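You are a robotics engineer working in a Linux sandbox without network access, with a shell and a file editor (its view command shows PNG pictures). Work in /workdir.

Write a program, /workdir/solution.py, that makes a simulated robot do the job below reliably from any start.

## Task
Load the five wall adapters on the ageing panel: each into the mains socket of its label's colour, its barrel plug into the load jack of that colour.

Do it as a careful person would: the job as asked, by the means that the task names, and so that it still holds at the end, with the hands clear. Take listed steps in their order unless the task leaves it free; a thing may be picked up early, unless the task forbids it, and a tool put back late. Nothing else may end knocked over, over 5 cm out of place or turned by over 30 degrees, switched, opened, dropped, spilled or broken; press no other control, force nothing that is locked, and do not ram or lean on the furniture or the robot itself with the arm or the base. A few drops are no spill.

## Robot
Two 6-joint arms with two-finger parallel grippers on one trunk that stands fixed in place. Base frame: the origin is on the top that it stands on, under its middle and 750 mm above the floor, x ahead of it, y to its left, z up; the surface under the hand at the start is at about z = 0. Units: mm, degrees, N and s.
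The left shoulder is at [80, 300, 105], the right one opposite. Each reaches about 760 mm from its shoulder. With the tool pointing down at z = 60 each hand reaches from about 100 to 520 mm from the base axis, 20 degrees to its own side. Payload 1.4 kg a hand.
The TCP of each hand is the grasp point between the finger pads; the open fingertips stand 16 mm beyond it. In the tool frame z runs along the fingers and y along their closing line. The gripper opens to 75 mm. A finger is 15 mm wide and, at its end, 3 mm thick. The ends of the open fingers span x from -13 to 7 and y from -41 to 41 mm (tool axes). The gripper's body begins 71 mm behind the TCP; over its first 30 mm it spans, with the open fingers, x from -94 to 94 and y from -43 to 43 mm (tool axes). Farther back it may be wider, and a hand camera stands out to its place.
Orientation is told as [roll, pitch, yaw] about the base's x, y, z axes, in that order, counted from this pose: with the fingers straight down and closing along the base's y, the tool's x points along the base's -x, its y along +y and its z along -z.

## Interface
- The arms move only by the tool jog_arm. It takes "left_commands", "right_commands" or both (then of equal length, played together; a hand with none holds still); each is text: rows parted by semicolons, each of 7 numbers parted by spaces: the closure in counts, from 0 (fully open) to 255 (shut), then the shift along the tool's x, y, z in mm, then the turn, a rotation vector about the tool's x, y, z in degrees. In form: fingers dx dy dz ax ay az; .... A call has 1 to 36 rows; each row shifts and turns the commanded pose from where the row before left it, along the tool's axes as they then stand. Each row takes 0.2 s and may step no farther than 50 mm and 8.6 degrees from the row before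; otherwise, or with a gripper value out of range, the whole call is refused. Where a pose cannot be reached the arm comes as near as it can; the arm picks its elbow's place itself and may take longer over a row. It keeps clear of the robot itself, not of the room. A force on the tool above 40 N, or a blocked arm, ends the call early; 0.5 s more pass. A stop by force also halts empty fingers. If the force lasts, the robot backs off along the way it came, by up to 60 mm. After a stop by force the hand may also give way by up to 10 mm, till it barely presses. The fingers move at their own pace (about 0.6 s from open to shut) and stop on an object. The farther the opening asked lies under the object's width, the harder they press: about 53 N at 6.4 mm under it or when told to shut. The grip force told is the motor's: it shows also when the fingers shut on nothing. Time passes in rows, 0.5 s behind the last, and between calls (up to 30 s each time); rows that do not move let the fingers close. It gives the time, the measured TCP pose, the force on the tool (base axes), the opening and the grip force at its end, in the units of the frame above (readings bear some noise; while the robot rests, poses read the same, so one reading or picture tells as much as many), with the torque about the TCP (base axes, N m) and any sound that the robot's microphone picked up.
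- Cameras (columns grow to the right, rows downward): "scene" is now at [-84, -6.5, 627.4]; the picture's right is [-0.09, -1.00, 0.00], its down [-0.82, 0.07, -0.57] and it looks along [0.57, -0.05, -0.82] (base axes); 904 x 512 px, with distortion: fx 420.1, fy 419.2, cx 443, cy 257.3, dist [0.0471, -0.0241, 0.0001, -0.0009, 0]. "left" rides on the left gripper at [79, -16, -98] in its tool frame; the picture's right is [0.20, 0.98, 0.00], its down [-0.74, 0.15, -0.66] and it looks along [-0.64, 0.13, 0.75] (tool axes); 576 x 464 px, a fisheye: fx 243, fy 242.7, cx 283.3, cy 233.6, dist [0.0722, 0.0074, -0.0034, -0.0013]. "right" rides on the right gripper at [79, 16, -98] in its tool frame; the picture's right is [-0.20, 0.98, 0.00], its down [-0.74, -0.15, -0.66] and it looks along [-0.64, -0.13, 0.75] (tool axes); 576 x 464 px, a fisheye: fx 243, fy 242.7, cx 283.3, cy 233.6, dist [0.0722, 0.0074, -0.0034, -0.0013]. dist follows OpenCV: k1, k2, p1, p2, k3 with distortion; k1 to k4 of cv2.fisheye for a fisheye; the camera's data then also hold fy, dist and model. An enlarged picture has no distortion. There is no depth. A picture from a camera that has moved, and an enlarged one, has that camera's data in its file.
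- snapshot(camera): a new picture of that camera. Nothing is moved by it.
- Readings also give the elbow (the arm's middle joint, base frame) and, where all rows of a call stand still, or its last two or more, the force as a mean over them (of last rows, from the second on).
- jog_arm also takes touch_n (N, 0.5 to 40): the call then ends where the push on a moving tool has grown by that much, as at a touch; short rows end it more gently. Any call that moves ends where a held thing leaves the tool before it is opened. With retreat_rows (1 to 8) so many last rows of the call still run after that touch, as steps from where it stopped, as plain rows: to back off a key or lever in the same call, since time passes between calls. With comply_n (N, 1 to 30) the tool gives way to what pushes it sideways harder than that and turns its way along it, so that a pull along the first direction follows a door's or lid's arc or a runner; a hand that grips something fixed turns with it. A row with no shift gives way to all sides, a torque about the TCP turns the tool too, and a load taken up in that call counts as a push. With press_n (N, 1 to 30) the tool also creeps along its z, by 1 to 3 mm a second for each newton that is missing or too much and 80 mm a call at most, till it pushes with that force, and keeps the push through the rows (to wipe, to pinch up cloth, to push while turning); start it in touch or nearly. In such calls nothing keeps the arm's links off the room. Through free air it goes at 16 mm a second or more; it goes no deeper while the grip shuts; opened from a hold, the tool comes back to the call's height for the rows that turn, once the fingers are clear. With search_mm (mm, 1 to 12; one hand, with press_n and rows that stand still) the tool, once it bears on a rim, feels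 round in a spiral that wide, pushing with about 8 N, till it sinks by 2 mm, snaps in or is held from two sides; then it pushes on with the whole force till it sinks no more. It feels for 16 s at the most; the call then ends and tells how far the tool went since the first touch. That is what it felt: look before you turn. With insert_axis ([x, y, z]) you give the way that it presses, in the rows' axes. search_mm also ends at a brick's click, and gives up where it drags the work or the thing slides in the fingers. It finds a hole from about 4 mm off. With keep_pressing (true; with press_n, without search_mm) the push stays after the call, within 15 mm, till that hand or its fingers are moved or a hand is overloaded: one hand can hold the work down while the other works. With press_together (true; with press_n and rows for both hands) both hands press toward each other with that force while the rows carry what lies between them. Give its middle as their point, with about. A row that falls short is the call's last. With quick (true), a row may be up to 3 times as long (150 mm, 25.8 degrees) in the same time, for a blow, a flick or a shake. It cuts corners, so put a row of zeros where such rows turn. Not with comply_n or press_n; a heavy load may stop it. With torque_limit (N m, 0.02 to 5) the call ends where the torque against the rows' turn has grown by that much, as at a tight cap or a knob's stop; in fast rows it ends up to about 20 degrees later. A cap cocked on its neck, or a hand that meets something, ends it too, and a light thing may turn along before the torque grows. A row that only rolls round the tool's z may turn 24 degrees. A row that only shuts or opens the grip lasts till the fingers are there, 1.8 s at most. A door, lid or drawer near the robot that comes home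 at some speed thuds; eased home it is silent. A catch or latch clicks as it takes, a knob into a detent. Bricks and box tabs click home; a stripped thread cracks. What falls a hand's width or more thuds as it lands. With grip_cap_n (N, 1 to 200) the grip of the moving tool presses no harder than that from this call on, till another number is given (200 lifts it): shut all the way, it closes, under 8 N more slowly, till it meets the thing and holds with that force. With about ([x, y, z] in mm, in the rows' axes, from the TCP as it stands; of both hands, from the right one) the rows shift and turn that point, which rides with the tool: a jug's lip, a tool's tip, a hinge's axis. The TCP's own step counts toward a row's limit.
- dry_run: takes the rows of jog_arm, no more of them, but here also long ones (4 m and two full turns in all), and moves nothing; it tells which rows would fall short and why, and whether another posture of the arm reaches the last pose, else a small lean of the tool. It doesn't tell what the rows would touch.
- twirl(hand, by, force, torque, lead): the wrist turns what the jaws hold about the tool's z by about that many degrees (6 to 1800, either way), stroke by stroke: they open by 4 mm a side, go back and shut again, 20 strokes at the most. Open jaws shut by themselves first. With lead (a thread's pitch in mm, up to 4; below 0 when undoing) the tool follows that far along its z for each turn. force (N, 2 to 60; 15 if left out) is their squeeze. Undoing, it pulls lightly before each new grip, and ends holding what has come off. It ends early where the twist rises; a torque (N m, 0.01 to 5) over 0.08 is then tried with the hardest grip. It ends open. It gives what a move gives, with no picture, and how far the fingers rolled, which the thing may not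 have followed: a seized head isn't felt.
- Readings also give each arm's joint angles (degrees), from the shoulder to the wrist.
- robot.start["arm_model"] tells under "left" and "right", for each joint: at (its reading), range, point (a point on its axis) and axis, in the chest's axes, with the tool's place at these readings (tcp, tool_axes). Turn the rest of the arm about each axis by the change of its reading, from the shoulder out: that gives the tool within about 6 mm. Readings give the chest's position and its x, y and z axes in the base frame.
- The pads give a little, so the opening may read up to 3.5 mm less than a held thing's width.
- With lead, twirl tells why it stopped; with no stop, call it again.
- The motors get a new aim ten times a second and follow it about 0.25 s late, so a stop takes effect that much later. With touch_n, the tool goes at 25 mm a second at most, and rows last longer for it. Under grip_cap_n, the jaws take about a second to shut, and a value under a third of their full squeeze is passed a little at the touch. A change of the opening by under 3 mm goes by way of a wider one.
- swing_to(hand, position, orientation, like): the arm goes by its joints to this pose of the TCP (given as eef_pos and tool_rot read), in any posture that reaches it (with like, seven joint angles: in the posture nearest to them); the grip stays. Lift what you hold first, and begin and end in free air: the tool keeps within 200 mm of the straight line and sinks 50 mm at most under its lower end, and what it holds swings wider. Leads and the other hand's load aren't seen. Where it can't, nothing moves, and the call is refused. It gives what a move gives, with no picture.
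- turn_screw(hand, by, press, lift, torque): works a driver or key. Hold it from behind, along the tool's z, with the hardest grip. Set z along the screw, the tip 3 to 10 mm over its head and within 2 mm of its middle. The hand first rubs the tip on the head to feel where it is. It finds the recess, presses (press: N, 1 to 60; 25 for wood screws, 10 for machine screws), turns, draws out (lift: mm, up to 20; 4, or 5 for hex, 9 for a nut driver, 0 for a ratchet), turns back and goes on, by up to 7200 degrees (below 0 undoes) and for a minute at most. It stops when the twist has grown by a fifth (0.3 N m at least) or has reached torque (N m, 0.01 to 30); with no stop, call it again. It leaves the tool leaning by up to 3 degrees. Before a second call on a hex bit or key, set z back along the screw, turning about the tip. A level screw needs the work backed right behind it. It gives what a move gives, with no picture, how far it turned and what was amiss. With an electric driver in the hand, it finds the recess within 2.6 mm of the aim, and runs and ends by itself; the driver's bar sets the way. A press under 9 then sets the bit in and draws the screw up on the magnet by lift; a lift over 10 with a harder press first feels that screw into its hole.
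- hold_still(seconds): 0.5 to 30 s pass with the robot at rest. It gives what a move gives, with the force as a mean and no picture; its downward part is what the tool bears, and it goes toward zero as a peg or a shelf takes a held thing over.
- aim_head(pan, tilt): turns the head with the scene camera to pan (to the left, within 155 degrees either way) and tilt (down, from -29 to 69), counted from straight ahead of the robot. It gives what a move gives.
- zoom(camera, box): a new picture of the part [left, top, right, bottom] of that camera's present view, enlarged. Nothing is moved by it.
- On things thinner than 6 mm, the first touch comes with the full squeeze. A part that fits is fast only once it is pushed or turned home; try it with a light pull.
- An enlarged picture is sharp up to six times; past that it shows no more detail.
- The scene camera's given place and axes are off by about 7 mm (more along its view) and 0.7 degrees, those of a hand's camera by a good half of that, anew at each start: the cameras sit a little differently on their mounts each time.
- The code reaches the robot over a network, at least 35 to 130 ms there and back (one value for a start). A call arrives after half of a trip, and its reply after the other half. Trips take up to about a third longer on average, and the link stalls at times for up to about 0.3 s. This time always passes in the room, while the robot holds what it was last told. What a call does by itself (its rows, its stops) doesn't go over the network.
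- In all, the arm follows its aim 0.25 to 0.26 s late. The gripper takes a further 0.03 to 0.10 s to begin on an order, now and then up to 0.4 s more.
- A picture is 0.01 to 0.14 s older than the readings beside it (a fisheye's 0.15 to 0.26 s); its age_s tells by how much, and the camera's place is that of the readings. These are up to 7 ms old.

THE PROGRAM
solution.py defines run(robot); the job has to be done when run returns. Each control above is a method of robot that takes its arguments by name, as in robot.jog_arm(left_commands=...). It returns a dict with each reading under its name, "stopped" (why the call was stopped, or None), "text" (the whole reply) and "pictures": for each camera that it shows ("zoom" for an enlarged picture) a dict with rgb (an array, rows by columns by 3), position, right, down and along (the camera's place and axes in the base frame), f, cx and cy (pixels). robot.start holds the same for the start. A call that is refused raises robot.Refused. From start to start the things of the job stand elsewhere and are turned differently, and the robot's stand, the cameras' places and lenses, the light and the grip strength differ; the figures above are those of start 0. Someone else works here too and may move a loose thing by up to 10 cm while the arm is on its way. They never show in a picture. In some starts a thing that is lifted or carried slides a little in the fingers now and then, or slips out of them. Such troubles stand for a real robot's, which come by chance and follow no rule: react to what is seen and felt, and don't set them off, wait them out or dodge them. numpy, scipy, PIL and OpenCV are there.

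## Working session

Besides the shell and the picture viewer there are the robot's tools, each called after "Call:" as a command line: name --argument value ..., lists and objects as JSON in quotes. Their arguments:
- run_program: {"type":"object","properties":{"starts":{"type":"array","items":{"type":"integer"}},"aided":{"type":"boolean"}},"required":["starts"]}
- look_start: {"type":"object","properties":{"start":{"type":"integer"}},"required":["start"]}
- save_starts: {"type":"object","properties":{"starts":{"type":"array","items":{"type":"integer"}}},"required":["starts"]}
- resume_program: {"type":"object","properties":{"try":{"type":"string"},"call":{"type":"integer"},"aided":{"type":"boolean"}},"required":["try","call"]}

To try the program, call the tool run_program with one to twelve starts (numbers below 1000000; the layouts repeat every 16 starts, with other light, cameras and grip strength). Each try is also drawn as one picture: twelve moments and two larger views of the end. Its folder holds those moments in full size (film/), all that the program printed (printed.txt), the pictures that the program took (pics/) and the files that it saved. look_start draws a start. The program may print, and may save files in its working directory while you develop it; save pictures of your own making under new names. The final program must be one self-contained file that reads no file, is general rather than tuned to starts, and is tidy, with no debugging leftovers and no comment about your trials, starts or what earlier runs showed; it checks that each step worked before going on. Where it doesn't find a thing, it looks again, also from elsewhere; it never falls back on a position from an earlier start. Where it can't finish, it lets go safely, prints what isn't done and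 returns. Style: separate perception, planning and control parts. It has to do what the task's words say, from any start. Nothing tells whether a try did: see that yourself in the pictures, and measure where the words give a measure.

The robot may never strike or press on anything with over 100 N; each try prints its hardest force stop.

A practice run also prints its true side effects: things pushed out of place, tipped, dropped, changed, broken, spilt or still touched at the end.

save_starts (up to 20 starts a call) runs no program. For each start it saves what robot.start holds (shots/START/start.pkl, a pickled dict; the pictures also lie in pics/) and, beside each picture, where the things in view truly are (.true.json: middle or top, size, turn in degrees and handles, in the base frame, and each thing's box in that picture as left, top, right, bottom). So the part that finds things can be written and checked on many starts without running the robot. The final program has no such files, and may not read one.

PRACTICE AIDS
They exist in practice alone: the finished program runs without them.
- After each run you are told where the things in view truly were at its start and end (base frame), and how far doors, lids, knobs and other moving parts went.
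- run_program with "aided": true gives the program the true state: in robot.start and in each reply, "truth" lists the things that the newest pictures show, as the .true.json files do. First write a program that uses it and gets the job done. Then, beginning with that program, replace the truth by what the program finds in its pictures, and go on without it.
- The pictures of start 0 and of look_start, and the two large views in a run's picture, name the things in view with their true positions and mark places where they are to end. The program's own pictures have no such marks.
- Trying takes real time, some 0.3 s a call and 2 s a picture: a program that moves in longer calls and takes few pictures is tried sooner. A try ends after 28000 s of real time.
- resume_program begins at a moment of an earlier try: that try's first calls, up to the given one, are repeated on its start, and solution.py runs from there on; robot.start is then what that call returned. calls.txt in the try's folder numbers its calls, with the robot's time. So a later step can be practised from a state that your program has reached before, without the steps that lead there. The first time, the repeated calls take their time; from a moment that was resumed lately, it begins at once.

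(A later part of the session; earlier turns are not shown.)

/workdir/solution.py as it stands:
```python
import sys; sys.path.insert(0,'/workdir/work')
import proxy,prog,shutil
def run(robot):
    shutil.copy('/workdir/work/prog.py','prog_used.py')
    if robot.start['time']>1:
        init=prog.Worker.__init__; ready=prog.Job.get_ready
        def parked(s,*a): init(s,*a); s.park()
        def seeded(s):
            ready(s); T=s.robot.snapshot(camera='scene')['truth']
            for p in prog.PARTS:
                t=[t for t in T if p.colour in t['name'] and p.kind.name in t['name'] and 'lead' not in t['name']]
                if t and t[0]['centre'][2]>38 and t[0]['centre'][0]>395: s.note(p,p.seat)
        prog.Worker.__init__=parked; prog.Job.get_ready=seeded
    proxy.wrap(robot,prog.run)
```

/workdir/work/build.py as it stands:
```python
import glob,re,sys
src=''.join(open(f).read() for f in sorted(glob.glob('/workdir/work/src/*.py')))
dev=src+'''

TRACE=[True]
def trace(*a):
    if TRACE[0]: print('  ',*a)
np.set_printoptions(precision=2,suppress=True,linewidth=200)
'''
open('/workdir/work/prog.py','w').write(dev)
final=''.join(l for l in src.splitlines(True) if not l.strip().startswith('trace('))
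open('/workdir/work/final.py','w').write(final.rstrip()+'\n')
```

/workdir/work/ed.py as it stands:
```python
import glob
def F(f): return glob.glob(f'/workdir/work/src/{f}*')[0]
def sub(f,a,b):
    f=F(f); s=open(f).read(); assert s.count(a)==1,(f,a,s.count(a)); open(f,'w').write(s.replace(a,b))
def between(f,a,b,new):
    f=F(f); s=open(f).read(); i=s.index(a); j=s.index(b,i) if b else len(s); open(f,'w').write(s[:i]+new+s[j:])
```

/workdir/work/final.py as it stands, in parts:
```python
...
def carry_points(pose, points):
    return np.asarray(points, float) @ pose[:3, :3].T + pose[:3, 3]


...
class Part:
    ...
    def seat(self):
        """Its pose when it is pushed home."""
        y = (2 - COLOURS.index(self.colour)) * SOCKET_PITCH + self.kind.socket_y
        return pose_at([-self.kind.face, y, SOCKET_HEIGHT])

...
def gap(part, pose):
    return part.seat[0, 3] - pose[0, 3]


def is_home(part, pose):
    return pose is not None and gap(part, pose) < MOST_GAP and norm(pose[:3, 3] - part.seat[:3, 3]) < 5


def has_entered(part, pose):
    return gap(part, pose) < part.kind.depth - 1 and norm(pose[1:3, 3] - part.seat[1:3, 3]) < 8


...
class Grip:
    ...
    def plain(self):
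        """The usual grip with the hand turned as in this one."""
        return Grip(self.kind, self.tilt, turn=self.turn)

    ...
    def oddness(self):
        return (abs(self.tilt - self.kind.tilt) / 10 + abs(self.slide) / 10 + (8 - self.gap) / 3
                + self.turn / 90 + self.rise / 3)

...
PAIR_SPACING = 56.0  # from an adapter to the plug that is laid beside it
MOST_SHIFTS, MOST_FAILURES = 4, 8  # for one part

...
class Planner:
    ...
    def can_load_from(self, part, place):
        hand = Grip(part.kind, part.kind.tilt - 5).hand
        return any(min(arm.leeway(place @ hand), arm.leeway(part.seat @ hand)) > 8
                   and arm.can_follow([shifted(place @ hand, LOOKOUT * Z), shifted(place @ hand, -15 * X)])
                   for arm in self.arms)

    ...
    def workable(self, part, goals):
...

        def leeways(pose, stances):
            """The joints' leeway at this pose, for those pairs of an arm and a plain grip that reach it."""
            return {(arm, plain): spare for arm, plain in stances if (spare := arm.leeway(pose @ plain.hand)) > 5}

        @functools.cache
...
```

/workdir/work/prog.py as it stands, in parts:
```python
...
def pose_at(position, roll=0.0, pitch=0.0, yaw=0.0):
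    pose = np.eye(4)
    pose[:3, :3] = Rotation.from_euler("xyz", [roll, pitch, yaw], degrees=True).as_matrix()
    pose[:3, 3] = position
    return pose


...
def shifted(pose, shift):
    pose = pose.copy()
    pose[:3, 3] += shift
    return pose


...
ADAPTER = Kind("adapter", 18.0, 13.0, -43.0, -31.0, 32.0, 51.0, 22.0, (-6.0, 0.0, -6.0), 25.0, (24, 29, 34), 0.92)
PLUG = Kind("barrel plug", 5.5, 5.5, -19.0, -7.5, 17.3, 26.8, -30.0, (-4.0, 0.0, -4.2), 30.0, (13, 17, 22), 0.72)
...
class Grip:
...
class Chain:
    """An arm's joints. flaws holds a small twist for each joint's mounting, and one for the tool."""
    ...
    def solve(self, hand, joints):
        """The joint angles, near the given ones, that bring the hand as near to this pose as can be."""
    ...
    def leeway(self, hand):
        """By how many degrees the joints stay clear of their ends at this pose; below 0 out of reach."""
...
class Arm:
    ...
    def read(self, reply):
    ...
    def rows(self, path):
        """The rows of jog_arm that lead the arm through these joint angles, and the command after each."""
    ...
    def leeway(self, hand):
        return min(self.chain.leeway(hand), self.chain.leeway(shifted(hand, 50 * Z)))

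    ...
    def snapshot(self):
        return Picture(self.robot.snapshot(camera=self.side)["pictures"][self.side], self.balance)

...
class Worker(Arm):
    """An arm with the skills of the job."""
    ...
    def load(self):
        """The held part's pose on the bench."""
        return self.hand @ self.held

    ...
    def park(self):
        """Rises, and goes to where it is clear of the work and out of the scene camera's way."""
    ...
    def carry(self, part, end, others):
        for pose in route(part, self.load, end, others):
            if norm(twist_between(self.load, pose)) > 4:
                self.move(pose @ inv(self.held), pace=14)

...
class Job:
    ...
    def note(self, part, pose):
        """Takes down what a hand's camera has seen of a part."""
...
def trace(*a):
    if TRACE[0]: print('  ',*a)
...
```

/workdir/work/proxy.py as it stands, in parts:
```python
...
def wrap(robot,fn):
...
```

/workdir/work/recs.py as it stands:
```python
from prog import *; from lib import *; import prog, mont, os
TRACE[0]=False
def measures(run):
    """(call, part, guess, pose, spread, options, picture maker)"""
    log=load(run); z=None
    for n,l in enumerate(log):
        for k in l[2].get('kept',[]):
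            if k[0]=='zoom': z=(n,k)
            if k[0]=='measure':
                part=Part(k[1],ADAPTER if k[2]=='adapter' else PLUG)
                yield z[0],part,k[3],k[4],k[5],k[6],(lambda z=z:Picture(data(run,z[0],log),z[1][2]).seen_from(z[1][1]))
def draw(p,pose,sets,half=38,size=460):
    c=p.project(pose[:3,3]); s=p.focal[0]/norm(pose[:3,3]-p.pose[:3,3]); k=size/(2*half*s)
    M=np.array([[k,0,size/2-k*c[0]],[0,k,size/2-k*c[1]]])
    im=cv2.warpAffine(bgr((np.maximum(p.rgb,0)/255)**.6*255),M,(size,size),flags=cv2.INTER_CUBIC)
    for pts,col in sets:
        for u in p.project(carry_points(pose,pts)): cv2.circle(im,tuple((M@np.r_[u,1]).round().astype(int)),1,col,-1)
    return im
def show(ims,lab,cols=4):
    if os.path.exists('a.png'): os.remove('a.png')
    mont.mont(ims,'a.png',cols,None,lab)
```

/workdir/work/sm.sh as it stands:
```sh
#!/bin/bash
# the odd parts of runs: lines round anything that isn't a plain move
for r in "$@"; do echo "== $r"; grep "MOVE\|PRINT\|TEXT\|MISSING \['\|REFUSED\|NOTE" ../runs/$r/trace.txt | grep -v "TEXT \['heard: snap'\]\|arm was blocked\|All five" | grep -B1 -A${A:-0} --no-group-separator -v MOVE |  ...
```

View /workdir/work/a.png

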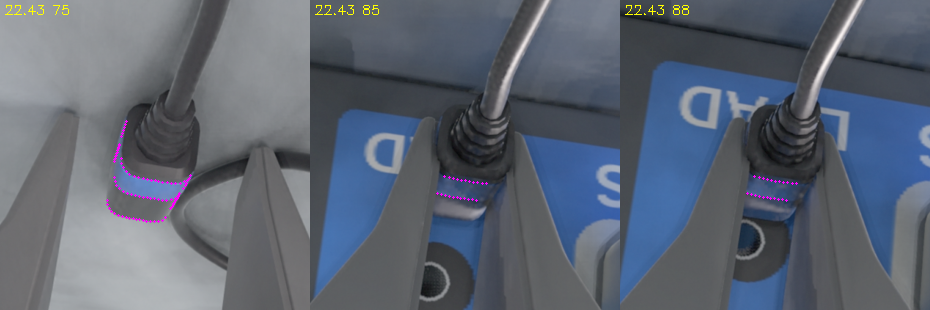

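```bash
cd /workdir/work && python3 - <<'E'
from prog import *; from lib import *
st=pickle.load(open('../shots/0/start.pkl','rb'))
c=Chain(st['arm_model']['left'],pose_at(st['chest position']))
for kind in (PLUG,ADAPTER):
  for y in (300,200,50,0,-35,-60,-94):
    out=[]
    for t in (25,30,35):
        h=pose_at([427-kind.face,y,42])@Grip(kind,t).hand; j=c.solve(h,c.at); out.append((t,round(min(c.leeway(h),c.leeway(shifted(h,50*Z)))),j.round().astype(int).tolist()))
    print(kind.name[:3],y,round(norm([347-kind.face,300-y])),*out)
print(c.limits.tolist())
E
```

```text
bar 300 330 (25, 43, [0, 5, 116, 33, 90, 0]) (30, 50, [0, 1, 122, 27, 90, 0]) (35, 47, [0, -3, 128, 20, 90, 0])
bar 200 345 (25, 42, [18, 9, 112, 35, 97, 16]) (30, 48, [19, 5, 118, 28, 99, 16]) (35, 51, [19, 1, 124, 22, 101, 16])
bar 50 414 (25, 33, [38, 25, 91, 44, 105, 36]) (30, 39, [40, 21, 97, 38, 109, 36]) (35, 46, [41, 18, 103, 31, 112, 36])
bar 0 446 (25, 27, [44, 32, 79, 50, 107, 41]) (30, 34, [45, 29, 86, 43, 111, 41]) (35, 40, [47, 26, 92, 37, 115, 41])
bar -35 470 (25, 21, [47, 39, 69, 55, 108, 44]) (30, 29, [48, 35, 76, 48, 112, 44]) (35, 36, [50, 32, 82, 41, 116, 44])
bar -60 488 (25, 16, [49, 44, 59, 59, 109, 46]) (30, 24, [50, 40, 67, 52, 113, 46]) (35, 31, [52, 37, 74, 45, 117, 46])
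bar -94 514 (25, -90, [51, 54, 42, 68, 109, 49]) (30, 10, [53, 49, 53, 59, 113, 49]) (35, 23, [54, 44, 61, 52, 118, 49])
ada 300 315 (25, 44, [0, 2, 121, 33, 90, 0]) (30, 49, [0, -3, 126, 26, 90, 0]) (35, 43, [0, -7, 132, 20, 90, 0])
ada 200 330 (25, 42, [19, 5, 116, 34, 98, 17]) (30, 48, [20, 1, 122, 28, 100, 17]) (35, 47, [21, -2, 128, 21, 102, 17])
ada 50 402 (25, 34, [40, 22, 95, 43, 106, 37]) (30, 40, [42, 19, 101, 37, 109, 38]) (35, 46, [43, 16, 106, 31, 113, 38])
ada 0 435 (25, 29, [45, 30, 84, 49, 107, 42]) (30, 35, [47, 27, 89, 42, 111, 43]) (35, 41, [48, 24, 95, 36, 115, 43])
ada -35 460 (25, 23, [48, 36, 73, 53, 108, 46]) (30, 30, [50, 33, 80, 47, 112, 46]) (35, 36, [52, 30, 86, 41, 117, 46])
ada -60 478 (25, 19, [50, 41, 65, 57, 109, 48]) (30, 26, [52, 38, 72, 51, 113, 48]) (35, 33, [54, 35, 78, 45, 117, 48])
ada -94 504 (25, 2, [53, 50, 49, 65, 110, 50]) (30, 18, [54, 46, 58, 57, 114, 50]) (35, 26, [56, 42, 66, 51, 118, 50])
[[-148.0, 173.0], [-88.0, 118.0], [2.0, 175.0], [-88.0, 88.0], [2.0, 178.0], [-118.0, 118.0]]
```

```bash
cd /workdir/work && python3 - <<'E'
from ed import *
sub('a_','''    return gap(part, pose) < part.kind.depth - 1 and norm(pose[1:3, 3] - part.seat[1:3, 3]) < 8''',
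'''    tip = carry_points(pose, part.kind.tip * X)
    return gap(part, pose) < part.kind.depth - 1 and norm(tip[1:] - part.seat[1:3, 3]) < 4.5''')
sub('e_','''        return (abs(self.tilt - self.kind.tilt) / 10 + abs(self.slide) / 10 + (8 - self.gap) / 3
                + self.turn / 90 + self.rise / 3)''','''        lean = self.tilt - self.kind.tilt
        return max(lean / 5, -lean / 10) + abs(self.slide) / 10 + (8 - self.gap) / 3 + self.turn / 90 + self.rise / 3''')
sub('e_','''        def leeways(pose, stances):
            """The joints' leeway at this pose, for those pairs of an arm and a plain grip that reach it."""
            return {(arm, plain): spare for arm, plain in stances if (spare := arm.leeway(pose @ plain.hand)) > 5}''',
'''        def leeways(pose, stances):
            """The joints' leeway at this pose, for those pairs of an arm and a plain grip that can work there."""
            least = PLUGGING_LEEWAY if is_home(part, pose) else 5
            return {(arm, plain): spare for arm, plain in stances if (spare := arm.leeway(pose @ plain.hand)) > least}''')
sub('e_','''any(min(arm.leeway(place @ hand), arm.leeway(part.seat @ hand)) > 8
''','''any(arm.leeway(place @ hand) > 8 and arm.leeway(part.seat @ hand) > PLUGGING_LEEWAY - 6
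''')
sub('e_','''MOST_SHIFTS, MOST''','''PLUGGING_LEEWAY = 25.0  # an arm with less than this is too far stretched to aim well
MOST_SHIFTS, MOST''')
E
python3 build.py; python3 t_plan.py 1 3 9 11 14; python3 - <<'E'
# tip offsets of held parts that were truly in their sockets
from recs import *
for run in ('015_start0','015_start1','015_start12','015_start13','016_start20','016_start27'):
    out=[]
    for n,part,g,pose,sp,op,pic in measures(run):
        if gap(part,pose)<part.kind.depth-1 and abs(pose[1,3]-part.seat[1,3])<15:
            out.append(norm(carry_points(pose,part.kind.tip*X)[1:]-part.seat[1:3,3]))
    print(run,len(out),np.sort(out)[-4:])
E
```

```text
015_start0 40 [0.72 0.73 0.88 0.88]
015_start1 42 [1.12 1.16 1.18 1.21]
015_start12 40 [0.75 0.77 0.79 0.89]
015_start13 42 [0.69 0.7  0.75 0.9 ]
016_start20 40 [0.77 0.77 0.77 0.85]
016_start27 42 [0.83 0.85 0.98 1.07]Traceback (most recent call last):
  File "/workdir/work/t_plan.py", line 16, in <module>
    out.append(f"{m.part.colour[0].upper() if m.part.kind is ADAPTER else m.part.colour[0]}{m.arm.side[0]}"+('' if m.into_socket else f'>{m.goal[0,3]:.0f},{m.goal[1,3]:.0f}')+(f'({g.tilt:.0f},{g.slide:.0f},{g.gap:.0f})' if g!=Grip(g.kind,g.kind.tilt) else '')+"*"*m.among_leads+"D"*m.dragged)
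                                                                                                                                                                                                                                                                                          ^^^^^^^^^
AttributeError: 'Move' object has no attribute 'dragged'
```

```bash
cd /workdir/work && sed -i 's/+"D"\*m.dragged//' t_plan.py && python3 t_plan.py 1 3 9 11 14; cat > dev_solution.py <<'E'
import sys; sys.path.insert(0,'/workdir/work')
import proxy,prog,shutil,random,os
DROPS=float(open('/workdir/work/drops.txt').read())
def run(robot):
    shutil.copy('/workdir/work/prog.py','prog_used.py')
    if robot.start['time']>1:
        init=prog.Worker.__init__; ready=prog.Job.get_ready
        def parked(s,*a): init(s,*a); s.park()
        def seeded(s):
            ready(s); T=s.robot.snapshot(camera='scene')['truth']
            for p in prog.PARTS:
                t=[t for t in T if p.colour in t['name'] and p.kind.name in t['name'] and 'lead' not in t['name']]
                if t and t[0]['centre'][2]>38 and t[0]['centre'][0]>395: s.note(p,p.seat)
        prog.Worker.__init__=parked; prog.Job.get_ready=seeded
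    elif DROPS:
        red=[t for t in robot.start['truth'] if t['name']=='red-label wall adapter'][0]['centre']
        if all(abs(red[0]-x)+abs(red[1]-y)>4 for x,y in ((301,196),(336,88))):
            rnd=random.Random(red[1]); carry=prog.Worker.carry; rows=prog.Worker.rows; left=[6]; due=[None]
            def carry2(s,*a):
                due[0]=rnd.randint(6,26) if left[0] and rnd.random()<DROPS else None
                try: carry(s,*a)
                finally: due[0]=None
            def rows2(s,path):
                r,p=rows(s,path)
                if due[0] is not None:
                    if due[0]<len(r):
                        k=max(0,min(due[0],len(r)-2)); c=str(round(255*(1-(s.width+10)/75)))
                        r[k:]=[c+x[x.index(' '):] for x in r[k:]]; due[0]=None; left[0]-=1; prog.trace('NOTE DROP at z',round(s.load[2,3]))
                    else: due[0]-=len(r)
                return r,p
            prog.Worker.carry=carry2; prog.Worker.rows=rows2
    proxy.wrap(robot,prog.run)
E
echo 0.35 > drops.txt; cp dev_solution.py ../solution.py
```

```text
1 -7 10 Yl>-135,360 yl>-135,300 Rl rl br>-135,-380 Br>-135,-320 wr>-120,-258 Wr wr* yl>-120,84 Yl yl* Gr gl Br br* 18s
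3 54 10 Yl>-135,360 yl>-135,300 Rl rl br>-135,-380 Br>-135,-320 wr>-120,-258 Wr wr* yl>-120,84 Yl yl* Gl gl Br br* 20s
9 -5 10 Yl>-135,360 yl>-135,300 br>-135,-380 Rl rl Br>-135,-320 wr>-120,-258 Wr wr* yl>-120,84 Yl yl* Gr gl Br br* 21s
11 42 10 Yl>-135,360 yl>-135,300 Rl rl br>-135,-380 Br>-135,-320 wr>-120,-258 Wr wr* yl>-120,84 Yl yl* Gl gl Br br* 21s
14 28 10 br>-135,-380 Br>-135,-320 yl>-135,310 Rl rl wr>-120,-258 Wr wr* yl>-120,84 Yl yl* Gl gl Br br* 19s
```

Call:
run_program --starts '[54,59,70,75,17,18,19,21]' --aided true

```text
start 54: the program ran to its end; ended at 889 s after 780 calls; force stops 0; side effects: none; picture: runs/023_start54/film.png
truly, at the start (base frame, mm): red-label adapter lead middle [250.0, 37.0, 4.0]; red-label wall adapter middle [336.0, 88.0, 13.0], turned -79.0 degrees; red-ring barrel plug middle [357.0, 33.0, 6.0], turned -79.0 degrees; yellow-label adapter lead middle [276.0, 249.0, 4.0]; yellow-label wall adapter middle [364.0, 295.0, 13.0], turned -82.0 degrees; yellow-ring barrel plug middle [382.0, 239.0, 6.0], turned -82.0 degrees; green-label adapter lead middle [213.0, -197.0, 4.0]; green-label wall adapter middle [306.0, -159.0, 13.0], turned -88.0 degrees; green-ring barrel plug middle [318.0, -217.0, 6.0], turned -88.0 degrees; blue-label adapter lead middle [247.0, -262.0, 4.0]; blue-label wall adapter middle [345.0, -284.0, 13.0], turned -122.0 degrees; blue-ring barrel plug middle [323.0, -338.0, 6.0], turned -122.0 degrees; white-label adapter lead middle [212.0, -52.0, 4.0]; white-label wall adapter middle [312.0, -41.0, 13.0], turned -104.0 degrees; white-ring barrel plug middle [308.0, -100.0, 6.0], turned -104.0 degrees; green terminal block middle [339.0, 443.0, 19.0], turned 0.0 degrees
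truly, at the end (base frame, mm): red-label adapter lead middle [309.0, 170.0, 21.0]; red-label wall adapter middle [398.0, 200.0, 42.0], turned -90.0 degrees; red-ring barrel plug middle [412.0, 148.0, 42.0], turned -90.0 degrees; yellow-label adapter lead middle [308.0, 58.0, 21.0]; yellow-label wall adapter middle [397.0, 86.0, 42.0], turned -90.0 degrees; yellow-ring barrel plug middle [412.0, 34.0, 42.0], turned -90.0 degrees; green-label adapter lead middle [325.0, -92.0, 22.0]; green-label wall adapter middle [398.0, -28.0, 42.0], turned -90.0 degrees; green-ring barrel plug middle [412.0, -80.0, 42.0], turned -90.0 degrees; blue-label adapter lead middle [334.0, -146.0, 28.0]; blue-label wall adapter middle [398.0, -142.0, 42.0], turned -90.0 degrees; blue-ring barrel plug middle [412.0, -194.0, 42.0], turned 90.0 degrees; white-label adapter lead middle [319.0, -321.0, 21.0]; white-label wall adapter middle [397.0, -257.0, 42.0], turned -88.0 degrees; white-ring barrel plug middle [411.0, -309.0, 42.0], turned -88.0 degrees; copper rod coil middle [275.0, 445.0, 23.0], turned -90.0 degrees
Setback: the fingers don't get round the blue barrel plug.
All five adapters and their plugs are home.
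real 1834s cpu 70s calls 781

start 59: the program ran to its end; ended at 986 s after 848 calls; force stops 1, the hardest at 40 N; side effects: none; picture: runs/023_start59/film.png
truly, at the start (base frame, mm): red-label adapter lead middle [201.0, 189.0, 4.0]; red-label wall adapter middle [301.0, 196.0, 13.0], turned -106.0 degrees; red-ring barrel plug middle [295.0, 137.0, 6.0], turned -106.0 degrees; yellow-label adapter lead middle [234.0, 238.0, 4.0]; yellow-label wall adapter middle [298.0, 316.0, 13.0], turned -59.0 degrees; yellow-ring barrel plug middle [336.0, 272.0, 6.0], turned -59.0 degrees; green-label adapter lead middle [232.0, -137.0, 4.0]; green-label wall adapter middle [300.0, -63.0, 13.0], turned -63.0 degrees; green-ring barrel plug middle [336.0, -110.0, 6.0], turned -63.0 degrees; blue-label adapter lead middle [246.0, -190.0, 4.0]; blue-label wall adapter middle [346.0, -186.0, 13.0], turned -107.0 degrees; blue-ring barrel plug middle [339.0, -245.0, 6.0], turned -107.0 degrees; white-label adapter lead middle [238.0, 55.0, 4.0]; white-label wall adapter middle [335.0, 79.0, 13.0], turned -96.0 degrees; white-ring barrel plug middle [340.0, 20.0, 6.0], turned -96.0 degrees; burn-in chart middle [629.0, 241.0, 94.0], turned -94.0 degrees
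truly, at the end (base frame, mm): red-label adapter lead middle [337.0, 231.0, 34.0]; red-label wall adapter middle [398.0, 300.0, 42.0], turned -90.0 degrees; red-ring barrel plug middle [412.0, 248.0, 42.0], turned -90.0 degrees; yellow-label adapter lead middle [329.0, 191.0, 35.0]; yellow-label wall adapter middle [398.0, 186.0, 42.0], turned -90.0 degrees; yellow-ring barrel plug middle [412.0, 134.0, 42.0], turned 165.0 degrees; green-label adapter lead middle [335.0, 1.0, 21.0]; green-label wall adapter middle [398.0, 72.0, 42.0], turned -90.0 degrees; green-ring barrel plug middle [412.0, 20.0, 42.0], turned -90.0 degrees; blue-label adapter lead middle [343.0, -63.0, 21.0]; blue-label wall adapter middle [397.0, -42.0, 42.0], turned -90.0 degrees; blue-ring barrel plug middle [412.0, -94.0, 42.0], turned -90.0 degrees; white-label adapter lead middle [327.0, -142.0, 26.0]; white-label wall adapter middle [397.0, -156.0, 42.0], turned -90.0 degrees; white-ring barrel plug middle [412.0, -208.0, 42.0], turned -90.0 degrees; green terminal block middle [339.0, 543.0, 19.0], turned 0.0 degrees
Setback: the left arm was held up: out of reach.
Setback: the left arm was held up: out of reach.
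Setback: the left arm was held up: stopped in row 3 (left hand): the force on the tool passed its limit at 40 N (the readings are from after the stop); the commanded pose is now the measured one.
All five adapters and their plugs are home.
real 2087s cpu 78s calls 849

start 70: the program ran to its end; ended at 47 s after 41 calls; force stops 0; side effects: none; picture: runs/023_start70/film.png
truly, at the start (base frame, mm): red-label adapter lead middle [250.0, 37.0, 4.0]; red-label wall adapter middle [336.0, 88.0, 13.0], turned -79.0 degrees; red-ring barrel plug middle [357.0, 33.0, 6.0], turned -79.0 degrees; yellow-label adapter lead middle [276.0, 249.0, 4.0]; yellow-label wall adapter middle [364.0, 295.0, 13.0], turned -82.0 degrees; yellow-ring barrel plug middle [382.0, 239.0, 6.0], turned -82.0 degrees; green-label adapter lead middle [213.0, -197.0, 4.0]; green-label wall adapter middle [306.0, -159.0, 13.0], turned -88.0 degrees; green-ring barrel plug middle [318.0, -217.0, 6.0], turned -88.0 degrees; blue-label adapter lead middle [247.0, -262.0, 4.0]; blue-label wall adapter middle [345.0, -284.0, 13.0], turned -122.0 degrees; blue-ring barrel plug middle [323.0, -338.0, 6.0], turned -122.0 degrees; white-label adapter lead middle [212.0, -52.0, 4.0]; white-label wall adapter middle [312.0, -41.0, 13.0], turned -104.0 degrees; white-ring barrel plug middle [308.0, -100.0, 6.0], turned -104.0 degrees; green terminal block middle [339.0, 443.0, 19.0], turned 0.0 degrees
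truly, at the end (base frame, mm): red-label adapter lead middle [250.0, 37.0, 4.0]; red-label wall adapter middle [336.0, 88.0, 13.0], turned -79.0 degrees; red-ring barrel plug middle [357.0, 33.0, 6.0], turned -79.0 degrees; yellow-label adapter lead middle [276.0, 249.0, 4.0]; yellow-label wall adapter middle [364.0, 295.0, 13.0], turned -82.0 degrees; yellow-ring barrel plug middle [382.0, 239.0, 6.0], turned -82.0 degrees; green-label adapter lead middle [213.0, -197.0, 4.0]; green-label wall adapter middle [306.0, -159.0, 13.0], turned -88.0 degrees; green-ring barrel plug middle [318.0, -217.0, 6.0], turned -88.0 degrees; blue-label adapter lead middle [247.0, -262.0, 4.0]; blue-label wall adapter middle [345.0, -284.0, 13.0], turned -122.0 degrees; blue-ring barrel plug middle [323.0, -338.0, 6.0], turned -122.0 degrees; white-label adapter lead middle [212.0, -52.0, 4.0]; white-label wall adapter middle [312.0, -41.0, 13.0], turned -104.0 degrees; white-ring barrel plug middle [308.0, -100.0, 6.0], turned -104.0 degrees; green terminal block middle [339.0, 443.0, 19.0], turned 0.0 degrees
Stopped: the right camera doesn't make out the panel and its own fingers.
Not plugged in: red adapter, yellow adapter, green adapter, blue adapter, white adapter, red barrel plug, yellow barrel plug, green barrel plug, blue barrel plug, white barrel plug.
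real 84s cpu 6s calls 42

start 75: the program ran to its end; ended at 1264 s after 1061 calls; force stops 0; side effects: none; picture: runs/023_start75/film.png
truly, at the start (base frame, mm): red-label adapter lead middle [201.0, 189.0, 4.0]; red-label wall adapter middle [301.0, 196.0, 13.0], turned -106.0 degrees; red-ring barrel plug middle [295.0, 137.0, 6.0], turned -106.0 degrees; yellow-label adapter lead middle [234.0, 238.0, 4.0]; yellow-label wall adapter middle [298.0, 316.0, 13.0], turned -59.0 degrees; yellow-ring barrel plug middle [336.0, 272.0, 6.0], turned -59.0 degrees; green-label adapter lead middle [232.0, -137.0, 4.0]; green-label wall adapter middle [300.0, -63.0, 13.0], turned -63.0 degrees; green-ring barrel plug middle [336.0, -110.0, 6.0], turned -63.0 degrees; blue-label adapter lead middle [246.0, -190.0, 4.0]; blue-label wall adapter middle [346.0, -186.0, 13.0], turned -107.0 degrees; blue-ring barrel plug middle [339.0, -245.0, 6.0], turned -107.0 degrees; white-label adapter lead middle [238.0, 55.0, 4.0]; white-label wall adapter middle [335.0, 79.0, 13.0], turned -96.0 degrees; white-ring barrel plug middle [340.0, 20.0, 6.0], turned -96.0 degrees; burn-in chart middle [629.0, 241.0, 94.0], turned -94.0 degrees
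truly, at the end (base frame, mm): red-label adapter lead middle [342.0, 230.0, 33.0]; red-label wall adapter middle [398.0, 300.0, 42.0], turned -90.0 degrees; red-ring barrel plug middle [412.0, 248.0, 42.0], turned -90.0 degrees; yellow-label adapter lead middle [319.0, 181.0, 31.0]; yellow-label wall adapter middle [398.0, 186.0, 42.0], turned -90.0 degrees; yellow-ring barrel plug middle [412.0, 134.0, 42.0], turned 142.0 degrees; green-label adapter lead middle [326.0, 8.0, 20.0]; green-label wall adapter middle [397.0, 72.0, 42.0], turned -90.0 degrees; green-ring barrel plug middle [412.0, 20.0, 42.0], turned -90.0 degrees; blue-label adapter lead middle [302.0, -44.0, 13.0]; blue-label wall adapter middle [398.0, -42.0, 42.0], turned -90.0 degrees; blue-ring barrel plug middle [304.0, -103.0, 8.0], turned -93.0 degrees; white-label adapter lead middle [323.0, -225.0, 21.0]; white-label wall adapter middle [397.0, -157.0, 42.0], turned -89.0 degrees; white-ring barrel plug middle [410.0, -208.0, 42.0], turned -89.0 degrees; green terminal block middle [339.0, 543.0, 19.0], turned 0.0 degrees
Setback: the right arm was held up: stopped in row 8 (right hand): the held thing left the tool; the commanded pose is now the measured one.
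Setback: the left arm was held up: out of reach.
Setback: the left arm was held up: out of reach.
Setback: the left hand is caught on something.
Setback: the fingers didn't shut cleanly on the blue barrel plug.
Setback: the fingers didn't shut cleanly on the blue barrel plug.
Setback: the fingers didn't shut cleanly on the blue barrel plug.
Setback: the fingers didn't shut cleanly on the blue barrel plug.
Setback: the fingers didn't shut cleanly on the blue barrel plug.
Setback: the fingers didn't shut cleanly on the blue barrel plug.
Setback: the fingers didn't shut cleanly on the blue barrel plug.
Not plugged in: blue barrel plug.
real 2374s cpu 110s calls 1062

start 17: the program ran to its end; ended at 1003 s after 851 calls; force stops 0; side effects: none; picture: runs/023_start17/film.png
truly, at the start (base frame, mm): red-label adapter lead middle [214.0, 111.0, 4.0]; red-label wall adapter middle [300.0, 163.0, 13.0], turned -78.0 degrees; red-ring barrel plug middle [321.0, 108.0, 6.0], turned -78.0 degrees; yellow-label adapter lead middle [211.0, 307.0, 4.0]; yellow-label wall adapter middle [307.0, 275.0, 13.0], turned -128.0 degrees; yellow-ring barrel plug middle [279.0, 223.0, 6.0], turned -128.0 degrees; green-label adapter lead middle [227.0, -128.0, 4.0]; green-label wall adapter middle [324.0, -106.0, 13.0], turned -97.0 degrees; green-ring barrel plug middle [328.0, -164.0, 6.0], turned -97.0 degrees; blue-label adapter lead middle [264.0, -337.0, 4.0]; blue-label wall adapter middle [329.0, -261.0, 13.0], turned -61.0 degrees; blue-ring barrel plug middle [367.0, -307.0, 6.0], turned -61.0 degrees; white-label adapter lead middle [233.0, -8.0, 4.0]; white-label wall adapter middle [323.0, 35.0, 13.0], turned -84.0 degrees; white-ring barrel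 plug middle [339.0, -21.0, 6.0], turned -84.0 degrees; green terminal block middle [339.0, 493.0, 19.0], turned 0.0 degrees
truly, at the end (base frame, mm): red-label adapter lead middle [309.0, 219.0, 21.0]; red-label wall adapter middle [397.0, 250.0, 42.0], turned -90.0 degrees; red-ring barrel plug middle [412.0, 198.0, 42.0], turned -90.0 degrees; yellow-label adapter lead middle [310.0, 102.0, 20.0]; yellow-label wall adapter middle [397.0, 136.0, 42.0], turned -90.0 degrees; yellow-ring barrel plug middle [412.0, 84.0, 42.0], turned -90.0 degrees; green-label adapter lead middle [309.0, -10.0, 21.0]; green-label wall adapter middle [397.0, 22.0, 42.0], turned -89.0 degrees; green-ring barrel plug middle [412.0, -30.0, 42.0], turned -89.0 degrees; blue-label adapter lead middle [312.0, -136.0, 21.0]; blue-label wall adapter middle [397.0, -92.0, 42.0], turned -90.0 degrees; blue-ring barrel plug middle [412.0, -144.0, 42.0], turned -90.0 degrees; white-label adapter lead middle [309.0, -238.0, 21.0]; white-label wall adapter middle [397.0, -206.0, 42.0], turned -90.0 degrees; white-ring barrel plug middle [412.0, -258.0, 42.0], turned -90.0 degrees; green terminal block middle [339.0, 493.0, 19.0], turned 0.0 degrees
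Setback: the green barrel plug has turned in the fingers.
All five adapters and their plugs are home.
real 1907s cpu 83s calls 852

start 18: the program ran to its end; ended at 1138 s after 1080 calls; force stops 0; side effects: none; picture: runs/023_start18/film.png
truly, at the start (base frame, mm): red-label adapter lead middle [219.0, 75.0, 4.0]; red-label wall adapter middle [274.0, 159.0, 13.0], turned -53.0 degrees; red-ring barrel plug middle [317.0, 119.0, 6.0], turned -53.0 degrees; yellow-label adapter lead middle [185.0, 324.0, 4.0]; yellow-label wall adapter middle [284.0, 310.0, 13.0], turned -117.0 degrees; yellow-ring barrel plug middle [267.0, 254.0, 6.0], turned -117.0 degrees; green-label adapter lead middle [257.0, -179.0, 4.0]; green-label wall adapter middle [339.0, -122.0, 13.0], turned -75.0 degrees; green-ring barrel plug middle [364.0, -175.0, 6.0], turned -75.0 degrees; blue-label adapter lead middle [250.0, -312.0, 4.0]; blue-label wall adapter middle [338.0, -264.0, 13.0], turned -81.0 degrees; blue-ring barrel plug middle [357.0, -320.0, 6.0], turned -81.0 degrees; white-label adapter lead middle [271.0, -9.0, 4.0]; white-label wall adapter middle [353.0, 49.0, 13.0], turned -74.0 degrees; white-ring barrel plug middle [378.0, -4.0, 6.0], turned -74.0 degrees; green terminal block middle [339.0, 493.0, 19.0], turned 0.0 degrees
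truly, at the end (base frame, mm): red-label adapter lead middle [309.0, 219.0, 21.0]; red-label wall adapter middle [398.0, 250.0, 42.0], turned -90.0 degrees; red-ring barrel plug middle [412.0, 198.0, 42.0], turned -90.0 degrees; yellow-label adapter lead middle [230.0, 230.0, 6.0]; yellow-label wall adapter middle [268.0, 383.0, 18.0], turned 32.0 degrees; yellow-ring barrel plug middle [308.0, 97.0, 6.0], turned -146.0 degrees; green-label adapter lead middle [309.0, -10.0, 21.0]; green-label wall adapter middle [397.0, 22.0, 42.0], turned -90.0 degrees; green-ring barrel plug middle [412.0, -30.0, 43.0], turned -90.0 degrees; blue-label adapter lead middle [310.0, -132.0, 20.0]; blue-label wall adapter middle [397.0, -92.0, 42.0], turned -90.0 degrees; blue-ring barrel plug middle [412.0, -144.0, 42.0], turned -89.0 degrees; white-label adapter lead middle [309.0, -234.0, 20.0]; white-label wall adapter middle [397.0, -206.0, 42.0], turned -90.0 degrees; white-ring barrel plug middle [412.0, -258.0, 42.0], turned -90.0 degrees; green terminal block middle [339.0, 493.0, 19.0], turned 0.0 degrees
Setback: the red adapter has slipped out of the fingers.
Setback: the red barrel plug has slid too far in the fingers.
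Setback: the yellow adapter has slipped out of the fingers.
Not plugged in: yellow adapter, yellow barrel plug.
real 2153s cpu 93s calls 1081

start 19: the program ran to its end; ended at 954 s after 847 calls; force stops 0; side effects: none; picture: runs/023_start19/film.png
truly, at the start (base frame, mm): red-label adapter lead middle [265.0, 177.0, 4.0]; red-label wall adapter middle [350.0, 230.0, 13.0], turned -78.0 degrees; red-ring barrel plug middle [373.0, 175.0, 6.0], turned -78.0 degrees; yellow-label adapter lead middle [256.0, 315.0, 4.0]; yellow-label wall adapter middle [350.0, 349.0, 13.0], turned -90.0 degrees; yellow-ring barrel plug middle [361.0, 291.0, 6.0], turned -90.0 degrees; green-label adapter lead middle [197.0, -79.0, 4.0]; green-label wall adapter middle [289.0, -41.0, 13.0], turned -87.0 degrees; green-ring barrel plug middle [302.0, -99.0, 6.0], turned -87.0 degrees; blue-label adapter lead middle [235.0, -252.0, 4.0]; blue-label wall adapter middle [321.0, -202.0, 13.0], turned -79.0 degrees; blue-ring barrel plug middle [342.0, -257.0, 6.0], turned -79.0 degrees; white-label adapter lead middle [232.0, 13.0, 3.0]; white-label wall adapter middle [304.0, 74.0, 13.0], turned -61.0 degrees; white-ring barrel plug middle [341.0, 28.0, 6.0], turned -61.0 degrees; burn-in chart middle [619.0, 237.0, 94.0], turned -86.0 degrees
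truly, at the end (base frame, mm): red-label adapter lead middle [309.0, 269.0, 21.0]; red-label wall adapter middle [397.0, 300.0, 42.0], turned -90.0 degrees; red-ring barrel plug middle [412.0, 248.0, 42.0], turned -90.0 degrees; yellow-label adapter lead middle [308.0, 158.0, 21.0]; yellow-label wall adapter middle [397.0, 186.0, 42.0], turned -90.0 degrees; yellow-ring barrel plug middle [411.0, 134.0, 42.0], turned -90.0 degrees; green-label adapter lead middle [309.0, 41.0, 21.0]; green-label wall adapter middle [397.0, 72.0, 42.0], turned -90.0 degrees; green-ring barrel plug middle [412.0, 20.0, 42.0], turned -90.0 degrees; blue-label adapter lead middle [312.0, -82.0, 21.0]; blue-label wall adapter middle [397.0, -42.0, 42.0], turned -90.0 degrees; blue-ring barrel plug middle [412.0, -94.0, 42.0], turned -90.0 degrees; white-label adapter lead middle [313.0, -208.0, 20.0]; white-label wall adapter middle [397.0, -157.0, 42.0], turned -88.0 degrees; white-ring barrel plug middle [412.0, -208.0, 42.0], turned -90.0 degrees; green terminal block middle [339.0, 543.0, 19.0], turned 0.0 degrees
Setback: the yellow barrel plug has slipped out of the fingers.
Setback: the yellow barrel plug has slipped out of the fingers.
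Setback: the blue barrel plug has slipped out of the fingers.
All five adapters and their plugs are home.
real 1857s cpu 79s calls 848

start 21: the program ran to its end; ended at 888 s after 783 calls; force stops 0; side effects: none; picture: runs/023_start21/film.png
truly, at the start (base frame, mm): red-label adapter lead middle [250.0, 88.0, 4.0]; red-label wall adapter middle [346.0, 114.0, 13.0], turned -95.0 degrees; red-ring barrel plug middle [352.0, 56.0, 6.0], turned -95.0 degrees; yellow-label adapter lead middle [253.0, 313.0, 4.0]; yellow-label wall adapter middle [349.0, 285.0, 13.0], turned -126.0 degrees; yellow-ring barrel plug middle [324.0, 232.0, 6.0], turned -126.0 degrees; green-label adapter lead middle [258.0, -201.0, 4.0]; green-label wall adapter middle [341.0, -145.0, 13.0], turned -76.0 degrees; green-ring barrel plug middle [365.0, -199.0, 6.0], turned -76.0 degrees; blue-label adapter lead middle [200.0, -362.0, 4.0]; blue-label wall adapter middle [262.0, -284.0, 13.0], turned -58.0 degrees; blue-ring barrel plug middle [301.0, -328.0, 6.0], turned -58.0 degrees; white-label adapter lead middle [220.0, -77.0, 4.0]; white-label wall adapter middle [297.0, -13.0, 13.0], turned -70.0 degrees; white-ring barrel plug middle [327.0, -63.0, 6.0], turned -70.0 degrees; green terminal block middle [339.0, 443.0, 19.0], turned 0.0 degrees
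truly, at the end (base frame, mm): red-label adapter lead middle [309.0, 169.0, 20.0]; red-label wall adapter middle [397.0, 200.0, 42.0], turned -90.0 degrees; red-ring barrel plug middle [411.0, 148.0, 41.0], turned -90.0 degrees; yellow-label adapter lead middle [308.0, 57.0, 21.0]; yellow-label wall adapter middle [398.0, 86.0, 42.0], turned -90.0 degrees; yellow-ring barrel plug middle [412.0, 34.0, 42.0], turned -90.0 degrees; green-label adapter lead middle [309.0, -58.0, 21.0]; green-label wall adapter middle [397.0, -28.0, 42.0], turned -90.0 degrees; green-ring barrel plug middle [412.0, -80.0, 42.0], turned -90.0 degrees; blue-label adapter lead middle [309.0, -177.0, 20.0]; blue-label wall adapter middle [397.0, -142.0, 42.0], turned -90.0 degrees; blue-ring barrel plug middle [412.0, -194.0, 42.0], turned -90.0 degrees; white-label adapter lead middle [309.0, -282.0, 21.0]; white-label wall adapter middle [397.0, -256.0, 42.0], turned -90.0 degrees; white-ring barrel plug middle [412.0, -308.0, 42.0], turned -90.0 degrees; copper rod coil middle [275.0, 445.0, 23.0], turned -90.0 degrees
Setback: the yellow adapter has slipped out of the fingers.
All five adapters and their plugs are home.
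real 1779s cpu 71s calls 784
```

```bash
cd /workdir/work; N=14 ./sm.sh 023_start54 023_start59 023_start70 023_start75
```

```text
== 023_start54
[649] blue plug right [-180 -199] -112 -> [-120 -144] -20 grip -10 0 8 0 0 *
[650] brush [-123 -167 20] [-123 -332 20]
[677]  fingers don't get round the blue plug.
[685] blue plug right [-180 -199] -110 -> [-120 -144] -20 grip 0 -3 8 0 0 *
[686] brush [-123 -167 20] [-123 -332 20]
[724] blue plug right [-125 -155] -16 -> [-17 -144] 0 grip 30 -3 8 0 0 *
[725] brush [-138 -167 20] [-138 -332 20]
== 023_start59
[513] green adapter left [-132 -117] 28 -> [-32 22] 0 grip 25 0 8 0 0 
[514] TEXT ['left hand out of reach, approached as far as the arm can: row 19 (row 19: joint 4 at its end (1 is at the shoulder); 
[514]  left arm was held up: out of reach.
[515] TEXT ['left hand out of reach, approached as far as the arm can: row 1 (row 1: joint 4 at its end (1 is at the shoulder); sh
[522] green adapter left [-132 -117] 28 -> [-32 22] 0 grip 20 0 8 0 0 
[523] TEXT ['left hand out of reach, approached as far as the arm can: row 19 (row 19: joint 4 at its end (1 is at the shoulder); 
[523]  left arm was held up: out of reach.
[524] TEXT ['left hand out of reach, approached as far as the arm can: row 1 (row 1: joint 4 at its end (1 is at the shoulder); sh
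[715] blue plug left [-160 -234] -114 -> [-120 -144] -20 grip 30 0 8 0 0 *
[716] brush [-123 -167 20] [-123 -332 20]
[725] elsewhere [-151.85 -248.83 6.44] [-0.37 -0.04 -121.54]
[732] blue plug left [-152 -249] -122 -> [-120 -144] -20 grip 35 0 8 0 0 *
[733] brush [-123 -167 20] [-123 -332 20]
[754] TEXT ['stopped in row 3 (left hand): the force on the tool passed its limit at 40 N (the readings are from after the stop); 
== 023_start70
[37] PRINT Stopped: the right camera doesn't make out the panel and its own fingers.
[38] TEXT ['left hand out of reach, approached as far as the arm can: row 3 (row 3: joint 4 at its end (1 is at the shoulder); sho
[41] PRINT Not plugged in: red adapter, yellow adapter, green adapter, blue adapter, white adapter, red plug, yellow barrel plug, 
== 023_start75
[217] blue adapter right [-83 -235] -16 -> [-135 -320] 0 grip 25 0 8 0 0 
[232] TEXT ['stopped in row 8 (right hand): the held thing left the tool; ']
[232]  right arm was held up: stopped in row 8 (right hand): the held thing left the tool; .
[522] green adapter left [-132 -117] 26 -> [-32 22] 0 grip 25 0 8 0 0 
[523] TEXT ['left hand out of reach, approached as far as the arm can: row 19 (row 19: joint 4 at its end (1 is at the shoulder); 
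[523]  left arm was held up: out of reach.
[524] TEXT ['left hand out of reach, approached as far as the arm can: row 1 (row 1: joint 4 at its end (1 is at the shoulder); sh
[531] green adapter left [-132 -117] 26 -> [-32 22] 0 grip 25 0 8 0 0 
[532] TEXT ['left hand out of reach, approached as far as the arm can: row 18 (row 18: joint 4 at its end (1 is at the shoulder); 
[532]  left arm was held up: out of reach.
[533] TEXT ['left hand out of reach, approached as far as the arm can: row 1 (row 1: joint 4 at its end (1 is at the shoulder); sh
[727] blue plug left [-160 -234] -112 -> [-120 -144] -20 grip 30 0 8 0 0 *
[728] brush [-123 -167 20] [-123 -332 20]
[734]  left hand is caught on something.
```

```bash
cd /workdir; ls; ls work; wc -l work/src/*.py; cat work/drops.txt; cat solution.py
```

```text
pics
runs
shots
solution.py
start0
work
__pycache__
a.png
an4.pkl
an4.py
an6.pkl
an6.py
an6b.pkl
an6b.py
an6c.py
an6d.py
b.png
ba.pkl
ba.py
build.py
dev.py
dev_solution.py
drops.txt
ed.py
final.py
geo.py
kin.py
lib.py
m0.png
m1.png
m2.png
m3.png
mont.py
mv.sh
plot.py
plug.pkl
prog.py
proxy.py
recs.py
show.py
shows.py
sm.py
sm.sh
src
src_v1
src_v2
src_v3
src_v4
t_det.py
t_find.py
t_fing.py
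t_fing2.py
t_gap.py
t_home.py
t_lag.py
t_lay.py
t_pl3.py
t_plan.py
t_plug.py
t_plug2.py
t_scene.py
t_slide.py
t_sur.py
t_w.py
tops.py
tr.py
  159 work/src/a_geometry.py
  277 work/src/b_pictures.py
  232 work/src/c_parts.py
   44 work/src/d_scene.py
  357 work/src/e_plan.py
  292 work/src/f_control.py
  227 work/src/g_skills.py
  173 work/src/h_job.py
 1761 total
0.35
import sys; sys.path.insert(0,'/workdir/work')
import proxy,prog,shutil,random,os
DROPS=float(open('/workdir/work/drops.txt').read())
def run(robot):
    shutil.copy('/workdir/work/prog.py','prog_used.py')
    if robot.start['time']>1:
        init=prog.Worker.__init__; ready=prog.Job.get_ready
        def parked(s,*a): init(s,*a); s.park()
        def seeded(s):
            ready(s); T=s.robot.snapshot(camera='scene')['truth']
            for p in prog.PARTS:
                t=[t for t in T if p.colour in t['name'] and p.kind.name in t['name'] and 'lead' not in t['name']]
                if t and t[0]['centre'][2]>38 and t[0]['centre'][0]>395: s.note(p,p.seat)
        prog.Worker.__init__=parked; prog.Job.get_ready=seeded
    elif DROPS:
        red=[t for t in robot.start['truth'] if t['name']=='red-label wall adapter'][0]['centre']
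        if all(abs(red[0]-x)+abs(red[1]-y)>4 for x,y in ((301,196),(336,88))):
            rnd=random.Random(red[1]); carry=prog.Worker.carry; rows=prog.Worker.rows; left=[6]; due=[None]
            def carry2(s,*a):
                due[0]=rnd.randint(6,26) if left[0] and rnd.random()<DROPS else None
                try: carry(s,*a)
                finally: due[0]=None
            def rows2(s,path):
                r,p=rows(s,path)
                if due[0] is not None:
                    if due[0]<len(r):
                        k=max(0,min(due[0],len(r)-2)); c=str(round(255*(1-(s.width+10)/75)))
                        r[k:]=[c+x[x.index(' '):] for x in r[k:]]; due[0]=None; left[0]-=1; prog.trace('NOTE DROP at z',round(s.load[2,3]))
                    else: due[0]-=len(r)
                return r,p
            prog.Worker.carry=carry2; prog.Worker.rows=rows2
    proxy.wrap(robot,prog.run)
```

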